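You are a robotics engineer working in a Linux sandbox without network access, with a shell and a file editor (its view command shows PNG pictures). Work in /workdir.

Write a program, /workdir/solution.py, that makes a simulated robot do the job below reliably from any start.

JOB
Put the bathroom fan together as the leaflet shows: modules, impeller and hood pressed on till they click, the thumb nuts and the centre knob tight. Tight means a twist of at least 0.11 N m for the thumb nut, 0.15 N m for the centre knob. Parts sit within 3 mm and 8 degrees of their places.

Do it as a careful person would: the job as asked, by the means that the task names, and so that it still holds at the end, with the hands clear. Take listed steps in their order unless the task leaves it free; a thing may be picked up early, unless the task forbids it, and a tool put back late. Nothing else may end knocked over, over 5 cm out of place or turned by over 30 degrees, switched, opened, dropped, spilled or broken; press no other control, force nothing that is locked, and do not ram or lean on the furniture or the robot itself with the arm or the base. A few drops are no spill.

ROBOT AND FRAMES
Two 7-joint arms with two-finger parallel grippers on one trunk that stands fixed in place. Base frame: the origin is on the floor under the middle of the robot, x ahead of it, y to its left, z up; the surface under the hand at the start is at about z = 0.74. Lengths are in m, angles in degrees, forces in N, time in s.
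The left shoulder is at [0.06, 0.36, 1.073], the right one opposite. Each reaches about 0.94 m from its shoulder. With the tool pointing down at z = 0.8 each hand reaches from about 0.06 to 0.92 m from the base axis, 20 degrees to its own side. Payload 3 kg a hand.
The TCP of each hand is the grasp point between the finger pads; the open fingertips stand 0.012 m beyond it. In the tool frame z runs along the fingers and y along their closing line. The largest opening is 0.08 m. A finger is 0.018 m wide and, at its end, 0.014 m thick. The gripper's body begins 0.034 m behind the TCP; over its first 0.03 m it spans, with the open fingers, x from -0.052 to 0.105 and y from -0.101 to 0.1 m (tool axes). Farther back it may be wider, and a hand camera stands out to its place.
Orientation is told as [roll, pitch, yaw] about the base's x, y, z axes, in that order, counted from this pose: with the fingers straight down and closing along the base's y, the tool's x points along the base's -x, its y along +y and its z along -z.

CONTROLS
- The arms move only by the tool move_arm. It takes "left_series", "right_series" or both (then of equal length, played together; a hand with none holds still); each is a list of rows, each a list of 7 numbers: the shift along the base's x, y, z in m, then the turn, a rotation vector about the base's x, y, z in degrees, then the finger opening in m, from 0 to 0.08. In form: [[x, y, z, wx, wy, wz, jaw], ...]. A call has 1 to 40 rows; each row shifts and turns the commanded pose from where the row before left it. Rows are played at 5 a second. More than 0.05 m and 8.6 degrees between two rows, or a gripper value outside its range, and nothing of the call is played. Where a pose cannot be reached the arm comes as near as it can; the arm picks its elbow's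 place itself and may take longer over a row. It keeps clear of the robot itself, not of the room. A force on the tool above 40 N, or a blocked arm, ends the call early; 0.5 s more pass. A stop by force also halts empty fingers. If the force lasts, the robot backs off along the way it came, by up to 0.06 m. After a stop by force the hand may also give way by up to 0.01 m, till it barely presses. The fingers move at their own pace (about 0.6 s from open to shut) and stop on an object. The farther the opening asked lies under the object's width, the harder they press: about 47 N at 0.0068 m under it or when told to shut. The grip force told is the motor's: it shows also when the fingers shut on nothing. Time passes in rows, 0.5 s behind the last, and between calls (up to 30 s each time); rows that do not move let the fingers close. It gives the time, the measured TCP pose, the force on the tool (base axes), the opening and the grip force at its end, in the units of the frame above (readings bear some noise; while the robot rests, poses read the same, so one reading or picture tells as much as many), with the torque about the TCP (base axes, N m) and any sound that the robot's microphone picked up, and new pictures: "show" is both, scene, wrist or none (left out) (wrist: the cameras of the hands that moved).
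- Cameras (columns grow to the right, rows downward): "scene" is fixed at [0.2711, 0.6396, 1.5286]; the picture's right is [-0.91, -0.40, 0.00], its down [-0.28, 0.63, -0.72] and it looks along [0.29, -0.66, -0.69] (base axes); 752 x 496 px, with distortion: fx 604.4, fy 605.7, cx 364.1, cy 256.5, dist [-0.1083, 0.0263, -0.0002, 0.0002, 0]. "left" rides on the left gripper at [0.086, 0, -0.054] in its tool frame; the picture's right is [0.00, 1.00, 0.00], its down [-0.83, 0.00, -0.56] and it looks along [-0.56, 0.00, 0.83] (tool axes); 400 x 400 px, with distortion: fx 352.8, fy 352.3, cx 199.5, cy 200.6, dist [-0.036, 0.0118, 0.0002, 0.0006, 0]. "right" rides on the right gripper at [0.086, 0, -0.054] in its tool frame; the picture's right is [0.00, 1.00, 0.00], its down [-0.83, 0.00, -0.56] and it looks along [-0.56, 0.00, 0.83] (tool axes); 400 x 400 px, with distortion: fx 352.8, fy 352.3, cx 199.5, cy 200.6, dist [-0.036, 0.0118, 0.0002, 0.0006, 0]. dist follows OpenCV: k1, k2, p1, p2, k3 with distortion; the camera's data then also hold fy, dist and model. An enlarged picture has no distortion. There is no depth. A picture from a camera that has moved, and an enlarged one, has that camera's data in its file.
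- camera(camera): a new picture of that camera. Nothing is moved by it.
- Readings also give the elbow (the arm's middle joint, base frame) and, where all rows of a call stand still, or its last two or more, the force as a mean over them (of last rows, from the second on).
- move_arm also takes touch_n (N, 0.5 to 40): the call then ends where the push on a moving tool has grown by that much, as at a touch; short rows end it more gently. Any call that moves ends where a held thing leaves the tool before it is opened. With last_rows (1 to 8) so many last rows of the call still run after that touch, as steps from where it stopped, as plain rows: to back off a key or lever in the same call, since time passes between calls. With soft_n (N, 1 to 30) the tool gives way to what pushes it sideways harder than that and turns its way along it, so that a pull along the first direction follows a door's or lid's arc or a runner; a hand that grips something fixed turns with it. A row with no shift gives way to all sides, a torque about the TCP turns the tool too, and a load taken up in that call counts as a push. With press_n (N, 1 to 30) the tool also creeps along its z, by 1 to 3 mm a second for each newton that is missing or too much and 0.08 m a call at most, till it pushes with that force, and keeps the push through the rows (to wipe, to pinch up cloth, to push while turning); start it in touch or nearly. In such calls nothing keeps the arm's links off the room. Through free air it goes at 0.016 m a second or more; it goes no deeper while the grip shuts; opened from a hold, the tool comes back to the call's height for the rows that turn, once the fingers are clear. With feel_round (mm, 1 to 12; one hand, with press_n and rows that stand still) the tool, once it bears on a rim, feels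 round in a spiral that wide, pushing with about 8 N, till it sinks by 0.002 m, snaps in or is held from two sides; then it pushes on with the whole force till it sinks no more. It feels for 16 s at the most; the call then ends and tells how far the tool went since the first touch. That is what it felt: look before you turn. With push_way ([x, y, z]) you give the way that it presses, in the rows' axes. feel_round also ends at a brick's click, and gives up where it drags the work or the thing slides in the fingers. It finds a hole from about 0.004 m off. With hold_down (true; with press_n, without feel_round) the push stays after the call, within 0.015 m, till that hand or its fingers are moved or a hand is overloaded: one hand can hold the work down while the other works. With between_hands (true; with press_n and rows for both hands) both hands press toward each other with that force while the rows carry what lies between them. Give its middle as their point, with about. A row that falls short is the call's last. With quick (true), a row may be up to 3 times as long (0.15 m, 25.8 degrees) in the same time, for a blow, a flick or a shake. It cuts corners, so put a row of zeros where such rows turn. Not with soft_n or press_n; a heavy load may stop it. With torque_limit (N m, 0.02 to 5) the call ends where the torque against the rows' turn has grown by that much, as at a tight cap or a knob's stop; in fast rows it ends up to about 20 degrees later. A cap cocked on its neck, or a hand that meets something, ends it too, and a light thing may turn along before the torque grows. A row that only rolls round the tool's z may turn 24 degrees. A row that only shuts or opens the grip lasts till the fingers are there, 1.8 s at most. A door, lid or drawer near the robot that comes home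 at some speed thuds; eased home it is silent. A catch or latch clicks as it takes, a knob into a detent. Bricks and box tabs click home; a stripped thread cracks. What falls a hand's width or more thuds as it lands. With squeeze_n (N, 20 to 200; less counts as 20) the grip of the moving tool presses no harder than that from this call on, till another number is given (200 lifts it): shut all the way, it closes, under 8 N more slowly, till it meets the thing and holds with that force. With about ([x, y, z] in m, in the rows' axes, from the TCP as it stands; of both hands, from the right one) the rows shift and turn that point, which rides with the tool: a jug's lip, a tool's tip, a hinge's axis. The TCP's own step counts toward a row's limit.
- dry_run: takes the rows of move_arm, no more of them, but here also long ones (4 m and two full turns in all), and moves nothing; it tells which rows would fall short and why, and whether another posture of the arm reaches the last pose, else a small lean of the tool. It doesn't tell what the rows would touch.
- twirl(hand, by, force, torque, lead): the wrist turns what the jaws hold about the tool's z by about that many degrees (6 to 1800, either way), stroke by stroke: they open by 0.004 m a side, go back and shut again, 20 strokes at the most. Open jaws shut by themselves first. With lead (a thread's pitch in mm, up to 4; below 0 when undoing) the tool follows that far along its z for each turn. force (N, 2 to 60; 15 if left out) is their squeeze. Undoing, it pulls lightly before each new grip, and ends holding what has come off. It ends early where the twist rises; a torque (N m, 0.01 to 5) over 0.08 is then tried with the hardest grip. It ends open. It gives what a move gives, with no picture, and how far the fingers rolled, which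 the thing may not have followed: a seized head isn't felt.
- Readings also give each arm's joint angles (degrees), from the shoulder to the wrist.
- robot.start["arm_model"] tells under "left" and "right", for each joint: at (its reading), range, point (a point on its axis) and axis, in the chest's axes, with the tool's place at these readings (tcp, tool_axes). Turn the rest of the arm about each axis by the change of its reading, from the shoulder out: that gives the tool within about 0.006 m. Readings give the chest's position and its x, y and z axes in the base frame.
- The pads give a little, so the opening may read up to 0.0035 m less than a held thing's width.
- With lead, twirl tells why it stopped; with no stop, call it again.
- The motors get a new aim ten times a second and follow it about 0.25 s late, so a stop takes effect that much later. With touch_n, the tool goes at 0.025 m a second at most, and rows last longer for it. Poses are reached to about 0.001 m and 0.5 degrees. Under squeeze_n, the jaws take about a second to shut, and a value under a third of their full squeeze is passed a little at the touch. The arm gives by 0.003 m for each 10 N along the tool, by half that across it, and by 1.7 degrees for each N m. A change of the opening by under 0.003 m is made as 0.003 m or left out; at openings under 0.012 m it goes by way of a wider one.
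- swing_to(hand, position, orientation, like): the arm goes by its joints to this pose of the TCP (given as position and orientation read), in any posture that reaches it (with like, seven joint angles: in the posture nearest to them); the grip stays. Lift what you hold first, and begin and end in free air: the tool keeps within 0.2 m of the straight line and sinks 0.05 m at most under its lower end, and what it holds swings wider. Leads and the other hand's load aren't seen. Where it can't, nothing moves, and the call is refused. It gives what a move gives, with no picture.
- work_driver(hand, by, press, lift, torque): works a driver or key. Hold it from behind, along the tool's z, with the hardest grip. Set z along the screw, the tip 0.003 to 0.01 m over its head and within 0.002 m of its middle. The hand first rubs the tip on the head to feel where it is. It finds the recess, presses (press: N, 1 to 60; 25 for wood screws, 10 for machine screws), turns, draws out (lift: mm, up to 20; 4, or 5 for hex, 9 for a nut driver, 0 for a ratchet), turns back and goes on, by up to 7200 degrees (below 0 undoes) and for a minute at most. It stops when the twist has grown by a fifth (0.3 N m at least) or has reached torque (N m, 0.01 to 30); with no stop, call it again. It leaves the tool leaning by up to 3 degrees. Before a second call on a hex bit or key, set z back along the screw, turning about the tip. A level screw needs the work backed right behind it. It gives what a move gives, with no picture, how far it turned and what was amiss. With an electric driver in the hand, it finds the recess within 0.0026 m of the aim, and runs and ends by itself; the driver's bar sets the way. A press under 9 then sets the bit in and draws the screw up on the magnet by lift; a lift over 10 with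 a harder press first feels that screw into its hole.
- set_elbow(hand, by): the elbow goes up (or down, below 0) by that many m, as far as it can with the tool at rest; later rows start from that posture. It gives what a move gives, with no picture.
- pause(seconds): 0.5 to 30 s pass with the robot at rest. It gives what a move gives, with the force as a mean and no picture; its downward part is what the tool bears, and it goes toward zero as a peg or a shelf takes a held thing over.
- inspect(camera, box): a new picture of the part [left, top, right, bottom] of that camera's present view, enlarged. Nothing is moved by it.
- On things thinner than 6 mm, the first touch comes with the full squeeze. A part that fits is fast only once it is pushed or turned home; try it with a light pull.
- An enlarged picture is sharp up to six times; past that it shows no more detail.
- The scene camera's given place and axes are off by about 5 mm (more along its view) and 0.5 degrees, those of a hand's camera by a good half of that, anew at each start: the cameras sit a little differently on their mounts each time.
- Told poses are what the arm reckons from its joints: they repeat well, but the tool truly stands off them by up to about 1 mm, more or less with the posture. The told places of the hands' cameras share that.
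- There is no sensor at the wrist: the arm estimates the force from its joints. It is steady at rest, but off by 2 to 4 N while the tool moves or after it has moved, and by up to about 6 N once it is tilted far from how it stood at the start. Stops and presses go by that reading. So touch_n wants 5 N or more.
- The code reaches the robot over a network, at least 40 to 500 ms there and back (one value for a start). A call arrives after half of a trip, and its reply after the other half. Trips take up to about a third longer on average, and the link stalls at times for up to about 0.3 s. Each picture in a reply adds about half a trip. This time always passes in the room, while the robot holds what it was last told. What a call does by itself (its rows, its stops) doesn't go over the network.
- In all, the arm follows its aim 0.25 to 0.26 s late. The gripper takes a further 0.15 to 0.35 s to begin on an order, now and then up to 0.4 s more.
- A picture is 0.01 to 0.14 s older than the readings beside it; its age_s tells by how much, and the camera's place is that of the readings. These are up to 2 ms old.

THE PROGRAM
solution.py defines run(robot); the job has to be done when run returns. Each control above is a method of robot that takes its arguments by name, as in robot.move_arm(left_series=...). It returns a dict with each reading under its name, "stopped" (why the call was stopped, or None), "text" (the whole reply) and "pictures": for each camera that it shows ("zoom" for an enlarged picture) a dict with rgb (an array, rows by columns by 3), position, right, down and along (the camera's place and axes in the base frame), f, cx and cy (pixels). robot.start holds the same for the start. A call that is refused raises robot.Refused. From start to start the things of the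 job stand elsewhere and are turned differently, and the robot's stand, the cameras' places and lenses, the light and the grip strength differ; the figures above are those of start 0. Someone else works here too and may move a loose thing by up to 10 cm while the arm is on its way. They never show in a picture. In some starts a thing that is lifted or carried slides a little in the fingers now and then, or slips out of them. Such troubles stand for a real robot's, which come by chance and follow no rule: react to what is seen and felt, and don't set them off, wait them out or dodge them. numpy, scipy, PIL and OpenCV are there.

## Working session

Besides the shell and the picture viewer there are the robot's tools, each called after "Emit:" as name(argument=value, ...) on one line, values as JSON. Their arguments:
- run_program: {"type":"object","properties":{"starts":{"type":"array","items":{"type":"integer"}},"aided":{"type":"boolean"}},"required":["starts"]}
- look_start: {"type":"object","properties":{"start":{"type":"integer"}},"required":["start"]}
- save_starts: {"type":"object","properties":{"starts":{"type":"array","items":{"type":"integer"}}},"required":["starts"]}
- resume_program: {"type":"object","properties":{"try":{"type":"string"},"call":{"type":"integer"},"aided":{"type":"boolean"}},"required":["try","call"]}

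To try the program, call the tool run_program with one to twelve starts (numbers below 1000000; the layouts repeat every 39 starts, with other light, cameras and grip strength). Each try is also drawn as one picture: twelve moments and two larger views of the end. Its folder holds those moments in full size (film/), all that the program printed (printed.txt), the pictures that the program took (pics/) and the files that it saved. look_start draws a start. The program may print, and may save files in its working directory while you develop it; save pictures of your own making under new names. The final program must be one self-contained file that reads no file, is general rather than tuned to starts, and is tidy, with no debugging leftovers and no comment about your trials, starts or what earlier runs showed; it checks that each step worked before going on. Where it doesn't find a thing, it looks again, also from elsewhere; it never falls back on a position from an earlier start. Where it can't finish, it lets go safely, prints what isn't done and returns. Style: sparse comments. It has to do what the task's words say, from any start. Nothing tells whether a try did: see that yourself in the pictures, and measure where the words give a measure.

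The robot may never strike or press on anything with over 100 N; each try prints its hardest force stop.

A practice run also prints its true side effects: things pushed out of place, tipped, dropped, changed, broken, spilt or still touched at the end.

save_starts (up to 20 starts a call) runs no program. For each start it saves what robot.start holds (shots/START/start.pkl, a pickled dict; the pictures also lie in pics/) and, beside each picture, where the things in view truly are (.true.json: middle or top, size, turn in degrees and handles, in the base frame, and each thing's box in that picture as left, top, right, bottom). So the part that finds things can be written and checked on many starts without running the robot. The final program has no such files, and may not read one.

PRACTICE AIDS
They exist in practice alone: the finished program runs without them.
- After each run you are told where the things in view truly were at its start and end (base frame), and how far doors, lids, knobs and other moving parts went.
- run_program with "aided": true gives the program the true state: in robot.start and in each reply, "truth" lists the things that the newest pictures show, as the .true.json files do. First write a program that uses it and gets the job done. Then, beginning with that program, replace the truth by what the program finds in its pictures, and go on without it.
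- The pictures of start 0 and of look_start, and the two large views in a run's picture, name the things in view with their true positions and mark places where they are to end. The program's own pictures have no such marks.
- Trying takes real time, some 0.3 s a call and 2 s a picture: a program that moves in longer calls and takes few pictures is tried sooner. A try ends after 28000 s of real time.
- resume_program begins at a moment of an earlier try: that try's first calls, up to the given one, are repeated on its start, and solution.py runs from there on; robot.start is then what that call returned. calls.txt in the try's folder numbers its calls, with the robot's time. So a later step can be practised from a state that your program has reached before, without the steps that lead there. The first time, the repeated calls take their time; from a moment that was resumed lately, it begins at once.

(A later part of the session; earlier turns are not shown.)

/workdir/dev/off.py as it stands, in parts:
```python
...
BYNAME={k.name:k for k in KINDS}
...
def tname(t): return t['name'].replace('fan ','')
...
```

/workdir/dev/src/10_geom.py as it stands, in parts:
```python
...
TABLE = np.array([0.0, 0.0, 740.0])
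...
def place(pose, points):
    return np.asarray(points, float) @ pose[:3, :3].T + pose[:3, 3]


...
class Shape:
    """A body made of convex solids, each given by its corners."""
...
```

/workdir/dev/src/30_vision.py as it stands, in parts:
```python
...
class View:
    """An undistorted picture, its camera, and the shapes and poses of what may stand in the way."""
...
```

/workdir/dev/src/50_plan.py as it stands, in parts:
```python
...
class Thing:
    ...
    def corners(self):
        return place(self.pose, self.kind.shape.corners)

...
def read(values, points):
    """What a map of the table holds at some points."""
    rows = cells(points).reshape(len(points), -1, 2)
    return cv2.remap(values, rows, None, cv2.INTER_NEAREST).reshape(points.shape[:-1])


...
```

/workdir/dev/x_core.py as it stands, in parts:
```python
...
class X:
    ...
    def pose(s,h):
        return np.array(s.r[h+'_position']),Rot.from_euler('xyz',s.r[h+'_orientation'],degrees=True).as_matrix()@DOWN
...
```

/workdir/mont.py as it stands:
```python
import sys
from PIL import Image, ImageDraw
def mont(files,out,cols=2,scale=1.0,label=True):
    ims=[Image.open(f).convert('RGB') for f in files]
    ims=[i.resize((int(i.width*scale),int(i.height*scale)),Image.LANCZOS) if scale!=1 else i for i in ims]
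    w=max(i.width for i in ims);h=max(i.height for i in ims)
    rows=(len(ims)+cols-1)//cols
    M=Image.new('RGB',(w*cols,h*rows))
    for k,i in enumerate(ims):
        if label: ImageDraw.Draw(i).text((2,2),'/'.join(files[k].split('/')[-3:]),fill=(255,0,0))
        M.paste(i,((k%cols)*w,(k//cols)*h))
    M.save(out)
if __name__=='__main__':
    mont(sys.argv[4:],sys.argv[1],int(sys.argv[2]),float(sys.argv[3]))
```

Emit:
run_program(starts=[101,102,103], aided=true)

```text
start 101: the program ran to its end; ended at 1678 s after 883 calls; force stops 0; side effects: none; picture: runs/046_start101/film.png
truly, at the start (base frame, m): fan back plate middle [0.55, 0.013, 0.758], turned -91.0 degrees; rubber bush middle [0.594, 0.189, 0.745], turned 48.0 degrees; rubber bush middle [0.677, 0.038, 0.745], turned 179.0 degrees; rubber bush middle [0.666, 0.178, 0.745], turned 143.0 degrees; fan motor middle [0.452, 0.48, 0.769], turned 38.0 degrees; capacitor middle [0.717, 0.098, 0.757], turned -114.0 degrees; filter mat middle [0.68, -0.421, 0.748], turned 69.0 degrees; front disc middle [0.428, -0.205, 0.748], turned -144.0 degrees; thumb nut middle [0.457, 0.327, 0.746], turned 76.0 degrees; thumb nut middle [0.424, 0.224, 0.746], turned -8.0 degrees; thumb nut middle [0.514, 0.32, 0.746], turned 170.0 degrees; impeller middle [0.629, 0.362, 0.753], turned -60.0 degrees; timer module middle [0.406, 0.146, 0.751], turned -84.0 degrees; humidity module middle [0.536, 0.194, 0.751], turned 4.0 degrees; fan hood middle [0.66, -0.212, 0.801], turned -92.0 degrees; centre knob middle [0.434, -0.34, 0.749], turned 50.0 degrees
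truly, at the end (base frame, m): fan back plate middle [0.529, 0.042, 0.758], turned -91.0 degrees; rubber bush middle [0.501, -0.006, 0.755], turned 81.0 degrees; rubber bush middle [0.502, 0.089, 0.755], turned 71.0 degrees; rubber bush middle [0.584, 0.04, 0.755], turned -177.0 degrees; fan motor middle [0.522, 0.055, 0.777], turned 29.0 degrees; capacitor middle [0.717, 0.098, 0.757], turned -114.0 degrees; filter mat middle [0.68, -0.421, 0.748], turned 69.0 degrees; front disc middle [0.428, -0.205, 0.748], turned -144.0 degrees; thumb nut middle [0.499, 0.067, 0.753], turned 121.0 degrees; thumb nut middle [0.503, 0.09, 0.769], turned -90.0 degrees; thumb nut middle [0.584, 0.041, 0.769], turned 140.0 degrees; impeller middle [0.629, 0.362, 0.753], turned -60.0 degrees; timer module middle [0.406, 0.146, 0.751], turned -84.0 degrees; humidity module middle [0.496, 0.197, 0.751], turned 32.0 degrees; fan hood middle [0.66, -0.212, 0.801], turned -92.0 degrees; centre knob middle [0.434, -0.34, 0.749], turned 50.0 degrees
the rubber bush has slipped out
the rubber bush has slipped out
the motor has slipped out
the thumb nut has slipped out
the thumb nut has slipped out
the thumb nut has slipped out
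the thumb nut cannot be reached
the thumb nut cannot be reached
the thumb nut cannot be reached
the thumb nut cannot be reached
the thumb nut cannot be reached
the thumb nut cannot be reached
the thumb nut cannot be reached
giving up
not done: thumb nut, humidity module, timer module, capacitor, impeller, hood, filter mat, front disc, centre knob

start 102: the program ran to its end; ended at 3393 s after 2816 calls; force stops 0; side effects: none; picture: runs/046_start102/film.png
truly, at the start (base frame, m): fan back plate middle [0.616, -0.156, 0.758], turned -165.0 degrees; rubber bush middle [0.727, 0.197, 0.745], turned -97.0 degrees; rubber bush middle [0.599, 0.051, 0.745], turned -25.0 degrees; rubber bush middle [0.634, 0.048, 0.745], turned 4.0 degrees; fan motor middle [0.826, -0.029, 0.769], turned -168.0 degrees; capacitor middle [0.831, 0.249, 0.757], turned -78.0 degrees; filter mat middle [0.752, -0.62, 0.748], turned 136.0 degrees; front disc middle [0.599, -0.386, 0.748], turned -93.0 degrees; thumb nut middle [0.754, 0.077, 0.746], turned -113.0 degrees; thumb nut middle [0.779, -0.208, 0.746], turned 102.0 degrees; thumb nut middle [0.557, 0.271, 0.746], turned 23.0 degrees; impeller middle [0.866, 0.332, 0.753], turned -10.0 degrees; timer module middle [0.689, 0.028, 0.751], turned 109.0 degrees; humidity module middle [0.546, 0.059, 0.751], turned 141.0 degrees; fan hood middle [0.78, -0.368, 0.801], turned -90.0 degrees; centre knob middle [0.576, -0.507, 0.749], turned 79.0 degrees
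truly, at the end (base frame, m): fan back plate middle [0.584, -0.127, 0.758], turned -166.0 degrees; rubber bush middle [0.623, -0.089, 0.755], turned 7.0 degrees; rubber bush middle [0.543, -0.194, 0.758], turned 152.0 degrees; rubber bush middle [0.597, -0.18, 0.755], turned 75.0 degrees; fan motor middle [0.826, -0.029, 0.769], turned -168.0 degrees; capacitor middle [0.831, 0.249, 0.757], turned -78.0 degrees; filter mat middle [0.752, -0.62, 0.748], turned 136.0 degrees; front disc middle [0.599, -0.386, 0.748], turned -93.0 degrees; thumb nut middle [0.754, 0.077, 0.746], turned -113.0 degrees; thumb nut middle [0.779, -0.208, 0.746], turned 102.0 degrees; thumb nut middle [0.557, 0.271, 0.746], turned 23.0 degrees; impeller middle [0.866, 0.332, 0.753], turned -10.0 degrees; timer module middle [0.689, 0.028, 0.751], turned 109.0 degrees; humidity module middle [0.546, 0.06, 0.751], turned 140.0 degrees; fan hood middle [0.78, -0.368, 0.801], turned -90.0 degrees; centre knob middle [0.576, -0.507, 0.749], turned 79.0 degrees
the rubber bush has slipped out
the rubber bush has slipped out
the left hand was stopped: stopped in row 19 (left hand): the held thing left the tool; the commanded pose is now the measured one
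the rubber bush has slipped out
cannot find the rubber bush
cannot find the rubber bush
giving up
not done: rubber bush, motor, thumb nut, thumb nut, thumb nut, humidity module, timer module, capacitor, impeller, hood, filter mat, front disc, centre knob

start 103: the program ran to its end; ended at 370 s after 234 calls; force stops 0; side effects: none; picture: runs/046_start103/film.png
truly, at the start (base frame, m): fan back plate middle [0.681, 0.05, 0.758], turned -90.0 degrees; rubber bush middle [0.516, 0.218, 0.745], turned -165.0 degrees; rubber bush middle [0.755, 0.261, 0.745], turned 172.0 degrees; rubber bush middle [0.805, 0.136, 0.745], turned 96.0 degrees; fan motor middle [0.638, 0.257, 0.769], turned -97.0 degrees; capacitor middle [0.727, 0.375, 0.757], turned 24.0 degrees; filter mat middle [0.592, -0.437, 0.748], turned -48.0 degrees; front disc middle [0.515, -0.151, 0.748], turned 66.0 degrees; thumb nut middle [0.811, 0.062, 0.746], turned 107.0 degrees; thumb nut middle [0.547, 0.157, 0.746], turned 60.0 degrees; thumb nut middle [0.492, 0.052, 0.746], turned 34.0 degrees; impeller middle [0.868, 0.501, 0.753], turned -169.0 degrees; timer module middle [0.614, 0.397, 0.751], turned 162.0 degrees; humidity module middle [0.608, 0.518, 0.751], turned -84.0 degrees; fan hood middle [0.768, -0.176, 0.801], turned -110.0 degrees; centre knob middle [0.513, -0.3, 0.749], turned 49.0 degrees
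truly, at the end (base frame, m): fan back plate middle [0.662, 0.089, 0.758], turned -90.0 degrees; rubber bush middle [0.634, 0.137, 0.755], turned -51.0 degrees; rubber bush middle [0.716, 0.089, 0.755], turned -112.0 degrees; rubber bush middle [0.695, 0.017, 0.749], turned 79.0 degrees; fan motor middle [0.638, 0.257, 0.769], turned -97.0 degrees; capacitor middle [0.727, 0.375, 0.757], turned 24.0 degrees; filter mat middle [0.592, -0.437, 0.748], turned -48.0 degrees; front disc middle [0.515, -0.151, 0.748], turned 66.0 degrees; thumb nut middle [0.811, 0.062, 0.746], turned 107.0 degrees; thumb nut middle [0.547, 0.157, 0.746], turned 60.0 degrees; thumb nut middle [0.492, 0.052, 0.746], turned 34.0 degrees; impeller middle [0.868, 0.501, 0.753], turned -169.0 degrees; timer module middle [0.614, 0.397, 0.751], turned 162.0 degrees; humidity module middle [0.608, 0.518, 0.751], turned -84.0 degrees; fan hood middle [0.768, -0.176, 0.801], turned -110.0 degrees; centre knob middle [0.513, -0.3, 0.749], turned 49.0 degrees
the rubber bush has slipped out
the rubber bush has slipped out
the rubber bush cannot be reached
the rubber bush cannot be reached
the rubber bush cannot be reached
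the rubber bush cannot be reached
the rubber bush cannot be reached
the rubber bush cannot be reached
the rubber bush cannot be reached
giving up
not done: rubber bush, motor, thumb nut, thumb nut, thumb nut, humidity module, timer module, capacitor, impeller, hood, filter mat, front disc, centre knob
```

```bash
cd /workdir; for s in 101 103; do echo == $s; grep -n "TEST\|tumble 3\|examine\|ferry\|!!\|put_down" runs/046_start$s/log.txt | cut -c1-170 | head -42; done
```

```text
== 101
74: 172.5 #105   TEST DROP rubber bush [591.2 -34.2  60.4] y-1 l18
75: 173.9 #106    !! see_load the rubber bush has slipped out
76: 173.9 #106   !! install the rubber bush has slipped out
109: 214.3 #145      tumble 3 rubber bush [489.5  59.1  79.2] 0.25/172 [490.6  57.1  73.8] y159 l83 err[-92.6  28.8  59.4] tilt0 1s
110: 214.3 #145     examine None
111: 229.1 #151      tumble 3 rubber bush [609.7 129.    7.9] 0.37/163 [605.1 125.8  16.5] y1 l63 err[ 11.1 -67.6  13.8] tilt0 1s
112: 229.1 #151     examine None
113: 247.8 #158      tumble 3 rubber bush [ 672.9 -169.8   81.6] 0.74/47 [ 669.9 -175.    71.4] y170 l76 err[  76.8 -136.2   53.6] tilt0 1s
114: 247.8 #158     examine None
144: 287.3 #194      tumble 3 rubber bush [563.1  28.6   0.7] 0.53/74 [560.1  24.6  -0.4] y79 l61 err[-20.7  -9.5 -12.9] tilt0 1s
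145: 287.3 #194     examine None
146: 302.9 #200      tumble 3 rubber bush [ 621.  -190.8   81.4] 0.86/21 [ 620.6 -202.4   69.6] y-107 l63 err[  22.3 -167.1   52.9] tilt0 1s
147: 302.9 #200     examine None
148: 318.7 #206      tumble 3 rubber bush [540.2  65.5   3.6] 0.49/104 [541.5  64.2   0.2] y-91 l55 err[-47.6  31.2 -11.9] tilt0 1s
149: 318.7 #206     examine None
186: 366.9 #249      tumble 3 rubber bush [595.3 -34.9  12. ] 0.64/168 [594.3 -35.6  14.2] y54 l0 err[ 0.3 -1.6  0.2] tilt0 1s
187: 366.9 #249     examine [594.3 -35.6  14.2] y19 l0
189: 366.9 #249   ferry rubber bush [594.3 -35.6  14.2] y19 l0
193: 390.3 #254    put_down l[684.5 182.6  21.8] y30 t26
221: 449.8 #286   TEST DROP rubber bush [542.7 104.6  60.1] y-45 l21
222: 451.2 #287    !! see_load the rubber bush has slipped out
223: 451.2 #287   !! install the rubber bush has slipped out
262: 495.5 #332      tumble 3 rubber bush [554.8  10.3   3.2] 0.46/84 [555.2  11.6   0. ] y-60 l59 err[-33.5 -23.4 -12.4] tilt0 1s
263: 495.5 #332     examine None
264: 508.7 #338      tumble 3 rubber bush [726.5 101.8  -0. ] 0.66/64 [719.5  99.8  -2.8] y-59 l26 err[132.7  65.4 -13.3] tilt0 1s
265: 508.7 #338     examine None
266: 522.2 #344      tumble 3 rubber bush [542.7 103.3   4.5] 0.55/133 [544.1 107.7   8.9] y-68 l71 err[-0.3 -1.   1.5] tilt0 1s
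267: 522.2 #344     examine None
308: 571.7 #391      tumble 3 rubber bush [541.2 106.6   9.3] 0.42/162 [539.4 110.1  10.6] y-9 l70 err[-1.3 -1.5  3.3] tilt0 1s
309: 571.7 #391     examine None
312: 595.4 #399      tumble 3 rubber bush [ 671.1 -169.3   80.9] 0.73/30 [ 682.1 -179.8   70.9] y143 l59 err[  99.5 -209.2   58.4] tilt0 1s
313: 595.4 #399     examine None
314: 611.7 #405      tumble 3 rubber bush [462.4  83.4  76.4] 0.20/168 [460.9  71.4  70.2] y-180 l58 err[-41.1  -6.4  57.9] tilt0 1s
315: 611.7 #405     examine None
348: 657.0 #444      tumble 3 rubber bush [541.7 106.9   7.5] 0.68/168 [540.8 105.9   4. ] y0 l0 err[ 0.8 -1.1 -0. ] tilt0 1s
349: 657.0 #444     examine [540.8 105.9   4. ] y-56 l0
351: 657.0 #444   ferry rubber bush [540.8 105.9   4. ] y-56 l0
355: 669.4 #448    put_down r[ 531.3 -365.2   16.2] y-105 t0
405: 775.1 #504   TEST DROP motor [485.4 313.8  48.7] y30 l3
406: 776.5 #505    !! see_load the motor has slipped out
407: 776.5 #505   !! install the motor has slipped out
436: 828.5 #540      tumble 3 motor [486.  312.8  28.5] 0.87/515 [485.3 313.3   0. ] y29 l0 err[ 0.5 -0.4 -0.2] tilt0 4s
== 103
72: 164.7 #103   TEST DROP rubber bush [626.8 111.2  67.4] y-15 l20
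73: 166.0 #104    !! see_load the rubber bush has slipped out
74: 166.0 #104   !! install the rubber bush has slipped out
108: 204.3 #144      tumble 3 rubber bush [634.4  92.3   9.5] 0.80/176 [634.2  92.    4.3] y3 l2 err[-0.7 -0.2  0.3] tilt180 1s
109: 204.3 #144     examine [634.2  92.    4.3] y18 l2
111: 204.3 #144   ferry rubber bush [634.2  92.    4.3] y18 l2
115: 215.6 #148    put_down l[530.  269.9  13.8] y15 t0
138: 263.0 #176   TEST DROP rubber bush [695.7  17.4  45. ] y-45 l9
139: 264.0 #177    !! see_load the rubber bush has slipped out
140: 264.0 #177   !! install the rubber bush has slipped out
176: 301.7 #219      tumble 3 rubber bush [695.1  17.5   9.4] 0.95/168 [695.   17.6   4.1] y176 l1 err[-0.1  0.6  0.1] tilt0 1s
177: 301.7 #219     examine [695.   17.6   4.1] y-81 l1
179: 301.7 #219   ferry rubber bush [695.   17.6   4.1] y-81 l1
180: 301.7 #219    !! ferry the rubber bush cannot be reached
181: 301.7 #219   !! install the rubber bush cannot be reached
184: 311.6 #221   ferry rubber bush [695.   17.6   4.1] y-81 l1
185: 311.6 #221    !! ferry the rubber bush cannot be reached
186: 311.6 #221   !! install the rubber bush cannot be reached
189: 320.1 #223   ferry rubber bush [695.   17.6   4.1] y-81 l1
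190: 320.1 #223    !! ferry the rubber bush cannot be reached
191: 320.1 #223   !! install the rubber bush cannot be reached
194: 328.9 #225   ferry rubber bush [695.   17.6   4.1] y-81 l1
195: 328.9 #225    !! ferry the rubber bush cannot be reached
196: 328.9 #225   !! install the rubber bush cannot be reached
199: 337.7 #227   ferry rubber bush [695.   17.6   4.1] y-81 l1
200: 337.7 #227    !! ferry the rubber bush cannot be reached
201: 337.7 #227   !! install the rubber bush cannot be reached
204: 346.9 #229   ferry rubber bush [695.   17.6   4.1] y-81 l1
205: 346.9 #229    !! ferry the rubber bush cannot be reached
206: 346.9 #229   !! install the rubber bush cannot be reached
209: 354.9 #231   ferry rubber bush [695.   17.6   4.1] y-81 l1
210: 354.9 #231    !! ferry the rubber bush cannot be reached
211: 354.9 #231   !! install the rubber bush cannot be reached
```

```bash
cd /workdir; grep -n "TEST\|tumble 3\|examine\|ferry\|!!\|put_down" runs/046_start102/log.txt | cut -c1-170 | head -50; tail -1 runs/046_start102/log.txt
```

```text
62: 125.6 #90   TEST DROP rubber bush [ 562.8 -174.6   70.3] y45 l12
63: 126.8 #91    !! see_load the rubber bush has slipped out
64: 126.8 #91   !! install the rubber bush has slipped out
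101: 160.1 #134      tumble 3 rubber bush [ 540.9 -144.5    8.7] 0.98/168 [ 540.9 -144.8    3.9] y2 l1 err[-1.2  0.3 -0.1] tilt0 1s
102: 160.1 #134     examine [ 540.9 -144.8    3.9] y-127 l1
104: 160.1 #134   ferry rubber bush [ 540.9 -144.8    3.9] y-127 l1
108: 172.9 #138    put_down r[ 660.3 -530.    13.6] y-150 t0
136: 237.6 #171   TEST DROP rubber bush [595.4  50.7  41.6] y30 l6
137: 238.8 #172    !! see_load the rubber bush has slipped out
138: 238.8 #172   !! install the rubber bush has slipped out
175: 272.4 #215      tumble 3 rubber bush [543.6  31.    6.1] 0.76/165 [548.4  32.3   7.1] y-68 l91 err[-1.2  0.4  0. ] tilt90 1s
176: 272.4 #215     examine [548.4  32.3   7.1] y-68 l91
178: 272.4 #215   ferry rubber bush [548.4  32.3   7.1] y-68 l91
182: 291.0 #220    put_down l[551.3 155.1  16.6] y-75 t0
201: 320.3 #247       tumble 3 rubber bush [549.7 159.6   6.4] 0.82/176 [544.  159.6   7.8] y104 l90 err[-0.1 -0.3  0.8] tilt90 1s
202: 320.3 #247      examine [553.7 161.9   7.8] y-76 l90
203: 320.3 #247   ferry rubber bush [553.7 161.9   7.8] y-76 l90
207: 334.1 #251    put_down l[547.5 164.5  15.8] y-61 t27
209: 338.3 #252     !! put_down the left hand was stopped: stopped in row 19 (left hand): the held thing left the tool; the commanded pose is now the measured one
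210: 338.3 #252    !! ferry the left hand was stopped: stopped in row 19 (left hand): the held thing left the tool; the commanded pose is now the measured one
211: 338.3 #252   !! install the left hand was stopped: stopped in row 19 (left hand): the held thing left the tool; the commanded pose is now the measured one
228: 360.9 #275      tumble 3 rubber bush [544.4 165.5   4.6] 1.00/180 [544.1 165.8   0.3] y-3 l0 err[ 0.1 -0.2  0.3] tilt0 1s
229: 360.9 #275     examine [544.1 165.8   0. ] y73 l0
254: 411.4 #301   TEST DROP rubber bush [ 546.3 -193.9   54.9] y14 l29
255: 412.6 #302    !! see_load the rubber bush has slipped out
256: 412.6 #302   !! install the rubber bush has slipped out
300: 450.1 #352      tumble 3 rubber bush [ 623.2 -132.7   76.4] 0.26/168 [ 633.  -126.9   72.8] y35 l97 err[ 12.9 -41.9  57.3] tilt0 1s
301: 450.1 #352     examine None
302: 464.2 #358      tumble 3 rubber bush [ 549.4 -129.7    0.8] 0.49/69 [ 551.7 -122.5   -0.8] y-21 l67 err[  7.2  67.2 -16.9] tilt27 1s
303: 464.2 #358     examine None
304: 478.4 #364      tumble 3 rubber bush [ 547.2 -147.8   80.4] 0.28/176 [ 557.2 -142.8   80.4] y-81 l51 err[10.4 50.3 65.5] tilt27 1s
305: 478.4 #364     examine None
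346: 515.2 #411      tumble 3 rubber bush [609.4 -30.7  14.9] 0.35/168 [596.1 -25.7  19.7] y17 l56 err[-25.8  59.3   7.5] tilt0 1s
347: 515.2 #411     examine None
348: 529.6 #417      tumble 3 rubber bush [ 626.4 -124.3   88.6] 0.24/168 [ 632.4 -121.8   79.6] y106 l60 err[ 13.6 -31.7  67.1] tilt0 1s
349: 529.6 #417     examine None
350: 543.5 #423      tumble 3 rubber bush [ 583.  -161.2    3.2] 0.47/99 [ 582.7 -156.     2.2] y-5 l58 err[-14.4  19.8 -10.1] tilt0 1s
351: 543.5 #423     examine None
364: 570.5 #442      tumble 3 rubber bush [484.8 400.2   2.1] 0.37/170 [483.4 387.6 -12.2] y88 l67 err[-135.   476.5  -25.3] tilt0 1s
365: 570.5 #442     examine None
366: 586.2 #448      tumble 3 rubber bush [781.6 561.7   6.5] 0.27/172 [774.5 561.1  -3.8] y-180 l68 err[151.6 654.7 -17. ] tilt0 1s
367: 586.2 #448     examine None
368: 598.1 #454      tumble 3 rubber bush [847.6  15.    8. ] 0.37/172 [834.2  21.2  12.4] y33 l41 err[213.4 107.8   1.1] tilt0 1s
369: 598.1 #454     examine None
407: 637.3 #498      tumble 3 rubber bush [ 612.3 -143.3    4.5] 0.47/76 [ 612.8 -140.2   -0.7] y-22 l61 err[ 14.5  35.6 -13.3] tilt0 1s
408: 637.3 #498     examine None
409: 651.2 #504      tumble 3 rubber bush [ 566.4 -155.8    6.8] 0.56/81 [ 556.9 -141.6    0.2] y-67 l61 err[ 10.   50.4 -15.3] tilt27 1s
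410: 651.2 #504     examine None
411: 665.1 #510      tumble 3 rubber bush [ 614.2 -128.1   78.6] 0.27/172 [ 602.9 -135.7   68.1] y14 l70 err[ 7.1 39.7 54.9] tilt0 1s
412: 665.1 #510     examine None
3393.0 #2816  pictures 2232 cpu 813.355157493
```

```bash
cd /workdir; r=runs/046_start; python3 mont.py tmp/m.png 1 0.9 ${r}101/x_0249_tumble3_bush.jpg ${r}101/x_0344_tumble3_bush.jpg ${r}101/x_0391_tumble3_bush.jpg ${r}103/x_0219_tumble3_bush.jpg; grep -n "tumble 1" ${r}102/log.txt | sed -n '66,100p' | cut -c1-150
```

```text
174: 244.3 #209     tumble 1 rubber bush [588. -32.   8.] 0.45/56 [593.2 -31.6   6.9] y-165 l74 err[ 47.1 -57.    1.3] tilt90 0s
188: 302.1 #229      tumble 1 rubber bush [ 456. -136.    5.] 0.52/56 [ 455.1 -133.     4.1] y12 l40 err[-141.8   43.8   -7.1] tilt0 0s
189: 302.1 #230      tumble 1 rubber bush [ 470. -136.    5.] 0.48/56 [ 478.7 -134.8    1.7] y-0 l30 err[-118.3   42.7   -8.9] tilt0 0s
190: 302.1 #231      tumble 1 rubber bush [ 442. -116.    5.] 0.51/49 [ 447.1 -115.     2.3] y-98 l85 err[-154.8   65.7  -12.3] tilt0 0s
191: 302.1 #232      tumble 1 rubber bush [550. 158.   5.] 0.95/56 [545.3 157.7   5.1] y115 l75 err[ 0.7 -1.4 -0.6] tilt90 0s
192: 302.1 #233      tumble 1 rubber bush [ 476. -158.    5.] 0.45/56 [ 479.7 -151.8   -6.2] y-2 l17 err[-117.6   26.8  -16.4] tilt0 0s
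193: 302.1 #234      tumble 1 rubber bush [ 456. -160.    5.] 0.46/56 [ 454.4 -152.9   -6.8] y-0 l16 err[-142.6   25.7  -17. ] tilt0 0s
194: 302.1 #235      tumble 1 rubber bush [484.  16.   5.] 0.50/56 [480.7  14.8   2.1] y91 l84 err[ -63.4 -146.1   -4.4] tilt90 0s
195: 302.1 #236      tumble 1 rubber bush [444. -80.   5.] 0.77/56 [448.9 -78.1   6.1] y-95 l89 err[-153.1  102.3   -8.8] tilt0 0s
196: 302.1 #237      tumble 1 rubber bush [486.  -4.   5.] 0.58/60 [491.8   5.7  -6.2] y-86 l91 err[ -62.1 -155.7  -13.2] tilt90 0s
197: 302.1 #238      tumble 1 rubber bush [486. -24.   5.] 0.46/56 [482.5 -18.5  -8.8] y95 l90 err[ -61.5 -179.1  -15.8] tilt90 0s
198: 302.1 #239      tumble 1 rubber bush [562. 280.   9.] 0.77/26 [551.  273.9   2.2] y65 l42 err[  4.9 111.3  -1. ] tilt90 0s
199: 302.1 #240      tumble 1 rubber bush [548. 276.   9.] 0.43/56 [546.7 275.1  13.8] y68 l97 err[  2.3 112.2   6.3] tilt90 0s
200: 302.1 #241      tumble 1 rubber bush [ 488. -124.    9.] 0.52/56 [ 480.4 -121.7   10.5] y-14 l39 err[-116.7   55.2   -0.6] tilt0 0s
215: 342.8 #257     tumble 1 rubber bush [ 478. -138.    5.] 0.46/56 [ 478.6 -135.7    3.5] y-1 l41 err[-118.5   41.1   -7.7] tilt0 0s
216: 342.8 #258     tumble 1 rubber bush [ 464. -138.    5.] 0.50/56 [ 454.5 -136.8    1.5] y1 l30 err[-142.5   40.7   -9.2] tilt0 0s
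217: 342.8 #259     tumble 1 rubber bush [ 448. -142.    5.] 0.50/56 [ 454.3 -141.7    0.3] y5 l18 err[-142.7   36.7  -10. ] tilt0 0s
218: 342.8 #260     tumble 1 rubber bush [842.  14.   5.] 0.59/56 [847.4  24.6   6.1] y56 l37 err[ 122.7 -174.3    5.1] tilt0 0s
219: 342.8 #261     tumble 1 rubber bush [546. 162.   5.] 0.98/56 [546.5 161.4   2.6] y-152 l66 err[ 0.4 -0.5 -0.4] tilt0 0s
220: 342.8 #262     tumble 1 rubber bush [ 478. -160.    5.] 0.46/56 [ 479.7 -151.6   -5.5] y-15 l43 err[-117.6   25.   -16.8] tilt0 0s
221: 342.8 #263     tumble 1 rubber bush [ 454. -160.    5.] 0.48/56 [ 454.  -152.3   -5.8] y-0 l43 err[-143.1   24.3  -17.1] tilt0 0s
222: 342.8 #264     tumble 1 rubber bush [484.  14.   5.] 0.43/56 [480.6  13.    1.9] y91 l89 err[ -58.4 -153.    -3. ] tilt0 0s
223: 342.8 #265     tumble 1 rubber bush [444. -80.   5.] 0.80/56 [438.5 -77.5   7. ] y85 l91 err[-153.6  102.1   -8.1] tilt0 0s
224: 342.8 #266     tumble 1 rubber bush [486.  -8.   5.] 0.61/56 [491.5   3.3  -7.3] y-86 l90 err[ -57.5 -163.   -12.3] tilt0 0s
225: 342.8 #267     tumble 1 rubber bush [486. -28.   5.] 0.38/56 [481.  -17.7  -7.1] y86 l79 err[ -58.1 -184.   -11.2] tilt0 0s
226: 342.8 #268     tumble 1 rubber bush [560. 280.   9.] 0.61/46 [556.  273.9   3.9] y-84 l30 err[  9.6 107.4   3.2] tilt0 0s
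227: 342.8 #269     tumble 1 rubber bush [500. -78.  83.] 0.41/34 [513.9 -70.   74.4] y-72 l94 err[-87.8 108.5  59. ] tilt0 0s
260: 419.1 #307     tumble 1 rubber bush [ 482. -502.    5.] 0.34/56 [ 486.2 -497.4   -9.1] y-108 l77 err[ -61.5 -301.9  -26. ] tilt27 0s
261: 419.1 #308     tumble 1 rubber bush [ 484. -488.    5.] 0.48/56 [ 488.6 -481.7   -6.6] y-92 l76 err[ -59.3 -287.5  -23.5] tilt27 0s
262: 419.1 #309     tumble 1 rubber bush [ 480. -528.    5.] 0.20/56 [ 482.8 -521.8   -8.6] y-132 l49 err[ -62.9 -325.1  -23.3] tilt27 0s
263: 419.1 #310     tumble 1 rubber bush [670. -82.   5.] 0.45/56 [665.5 -79.7   3.1] y104 l69 err[ 47.   10.5 -10.2] tilt0 0s
264: 419.1 #311     tumble 1 rubber bush [ 486. -452.    5.] 0.50/56 [ 491.7 -452.9    5. ] y-99 l90 err[ -56.2 -258.1  -13. ] tilt27 0s
265: 419.1 #312     tumble 1 rubber bush [ 484. -474.    5.] 0.52/56 [ 490.  -472.    -0.5] y-91 l77 err[ -57.8 -277.9  -17.3] tilt27 0s
266: 419.1 #313     tumble 1 rubber bush [ 486. -432.    5.] 0.50/56 [ 493.4 -444.1   21.3] y-101 l88 err[ -54.6 -249.1    3.4] tilt27 0s
267: 419.1 #314     tumble 1 rubber bush [ 486. -544.    5.] 0.45/33 [ 478.  -540.5    6.3] y-99 l90 err[ -69.9 -345.7  -11.7] tilt27 0s
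```

View /workdir/tmp/m.png

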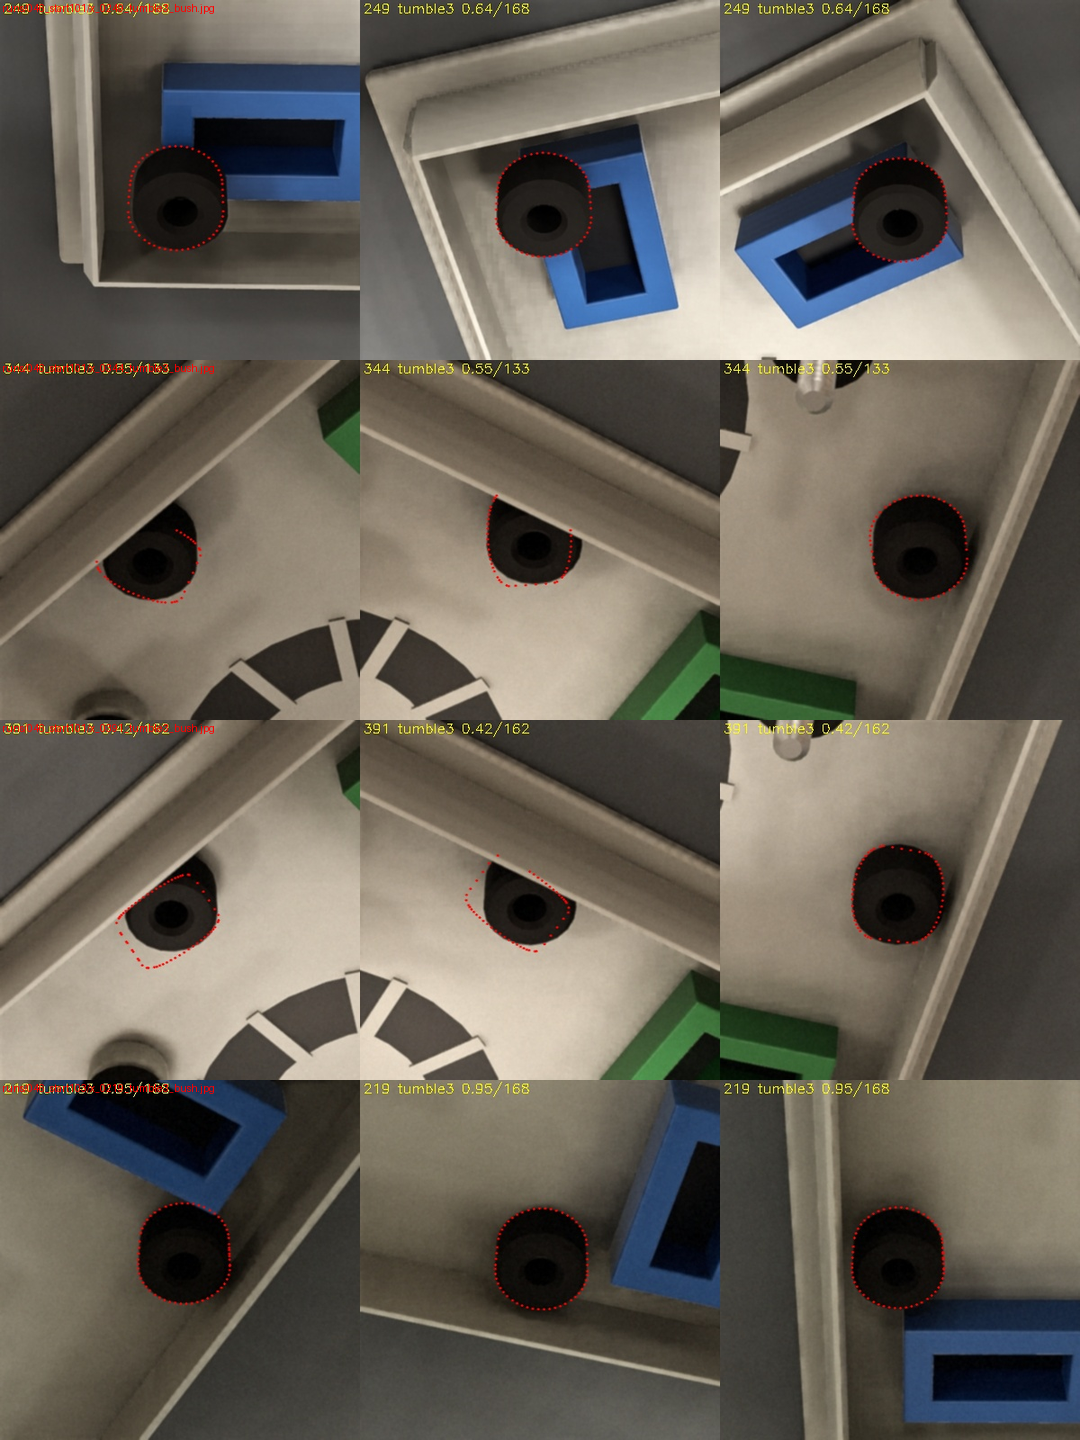

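```bash
cd /workdir; cat > tmp/tum.py <<'E'
exec(open('/workdir/dev/off.py').read())
import re
def load(f):
    d=pickle.load(open(f,'rb')); vs=[]
    for q in d['views']:
        v=View.__new__(View); v.__dict__.update(q); v.image=v.image.astype(np.float32); v.blockers=[(Shape(*s),p) for s,p in q['blockers']]; vs.append(v)
    return vs,BYNAME[d['kind']],d['spot'],d['truth']
def groups(run):
    """rummages: kind, true middle, single calls, triple calls"""
    out=[]
    for l in open(f'/workdir/runs/{run}/log.txt'):
        if re.search(r' rummage [a-z]',l) and '!!' not in l: out.append([[],[]])
        if m:=re.search(r'#(\d+) +tumble (\d)',l): out[-1][m[2]=='3'].append(f'/workdir/runs/{run}/tumble_{m[1]}.pkl')
    return [g for g in out if g[0]]
def lost(files):
    """the true place of the thing that the program does not know"""
    c={}
    for f in files:
        d=pickle.load(open(f,'rb')); k=BYNAME[d['kind']]
        known=[place(p,np.vstack(s)).mean(0) for s,p in d['views'][0]['blockers'] if np.vstack(s).shape==k.shape.corners.shape and np.allclose(np.vstack(s),k.shape.corners)]
        for t in d['truth']:
            q=np.array(t['centre'])*1000-TABLE
            if tname(t)==k.name and all(norm(q-o)>8 for o in known): return q,t['tilt']
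    return None,None
def offray(v,spot,q):
    a=(spot-v.pose[:3,3]); a/=norm(a); return norm(np.cross(a,q-spot))
E
cat > tmp/e.py <<'E'
exec(open('/workdir/tmp/tum.py').read())
for run in ('046_start101','046_start102','046_start103'):
    for singles,triples in groups(run)[:14]:
        q,tilt=lost(singles)
        if q is None: print(run,singles[0][-9:],'unseen',len(singles)); continue
        L=[load(f) for f in singles]; d=[offray(vs[0],s,q) for vs,k,s,_ in L]; i=np.argmin(d)
        print(run,singles[i][-9:],L[0][1].name,q,tilt,'leads',len(L),'nearest',i,round(d[i],1),L[i][2])
E
python3 tmp/e.py; du -sh runs; df -h /workdir | tail -1
```

```text
046_start101 e_127.pkl rubber bush [594. -34.  19.] 0 leads 29 nearest 16 3.5 [582.     8.    83.01]
046_start101 e_167.pkl rubber bush [594. -34.  19.] 0 leads 28 nearest 6 4.1 [602.   -28.     9.01]
046_start101 e_229.pkl rubber bush [594. -34.  19.] 0 leads 35 nearest 20 2.9 [594.   -40.    83.01]
046_start101 e_304.pkl rubber bush [540. 107.   9.] 0 leads 35 nearest 12 3.0 [542.   104.     9.01]
046_start101 e_361.pkl rubber bush [540. 107.   9.] 0 leads 39 nearest 14 2.0 [542.   106.     9.01]
046_start101 e_426.pkl rubber bush [540. 107.   9.] 0 leads 31 nearest 18 3.2 [550.    80.    83.01]
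046_start101 e_534.pkl motor [478. 326.  29.] 0 leads 25 nearest 24 25.8 [504.   324.    31.75]
046_start101 e_562.pkl thumb nut [371. 377.   6.] 0 leads 13 nearest 0 1.4 [372. 376.   6.]
046_start101 e_603.pkl thumb nut [567. -12.  10.] 0 leads 20 nearest 1 3.3 [568.   -16.    10.01]
046_start101 e_707.pkl thumb nut [432. 308.   9.] 90 leads 19 nearest 0 3.1 [430. 304.   6.]
046_start101 e_744.pkl thumb nut [431. 300.   6.] 0 leads 14 nearest 0 1.0 [432. 300.   6.]
046_start101 e_844.pkl thumb nut [499.  67.  13.] 90 leads 28 nearest 9 2.5 [502.    64.    10.01]
046_start102 e_107.pkl rubber bush [ 542. -145.    9.] 0 leads 33 nearest 11 0.8 [ 542.   -144.      9.02]
046_start102 e_177.pkl rubber bush [545.  30.   7.] 90 leads 33 nearest 0 1.3 [546.  32.   5.]
046_start102 e_232.pkl rubber bush [549. 161.   7.] 90 leads 13 nearest 3 1.5 [550. 158.   5.]
046_start102 e_261.pkl rubber bush [544. 166.   5.] 0 leads 13 nearest 4 3.7 [546. 162.   5.]
046_start102 e_335.pkl rubber bush [ 543. -194.   18.] 27 leads 40 nearest 28 4.3 [ 546.   -150.     83.01]
046_start102 e_395.pkl rubber bush [ 543. -194.   18.] 27 leads 39 nearest 28 0.4 [ 544.   -148.     83.01]
046_start102 e_426.pkl rubber bush [ 543. -194.   18.] 27 leads 11 nearest 0 348.2 [836.  10.   5.]
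046_start102 e_478.pkl rubber bush [ 543. -194.   18.] 27 leads 31 nearest 16 49.1 [ 556.   -146.      9.02]
046_start102 e_538.pkl rubber bush [ 543. -194.   18.] 27 leads 30 nearest 20 1.1 [ 550.   -160.     83.01]
046_start102 e_571.pkl rubber bush [ 543. -194.   18.] 27 leads 11 nearest 8 766.3 [864. 562.   5.]
046_start102 e_624.pkl rubber bush [ 543. -194.   18.] 27 leads 36 nearest 24 1.1 [ 550.   -176.     83.01]
046_start102 e_685.pkl rubber bush [ 543. -194.   18.] 27 leads 38 nearest 24 1.1 [ 530.   -212.     83.01]
046_start102 e_735.pkl rubber bush [ 543. -194.   18.] 27 leads 34 nearest 11 23.1 [ 530.   -212.      9.02]
046_start102 e_810.pkl rubber bush [ 543. -194.   18.] 27 leads 31 nearest 26 256.6 [ 742.   -348.     83.01]
046_start103 e_114.pkl rubber bush [635.  92.   9.] 180 leads 30 nearest 5 2.1 [634.    90.     8.99]
046_start103 e_193.pkl rubber bush [695.  17.   9.] 0 leads 32 nearest 11 2.6 [694.    20.     8.99]
4.6G	runs
/dev/vda        252G  6.4G   75G   8% /
```

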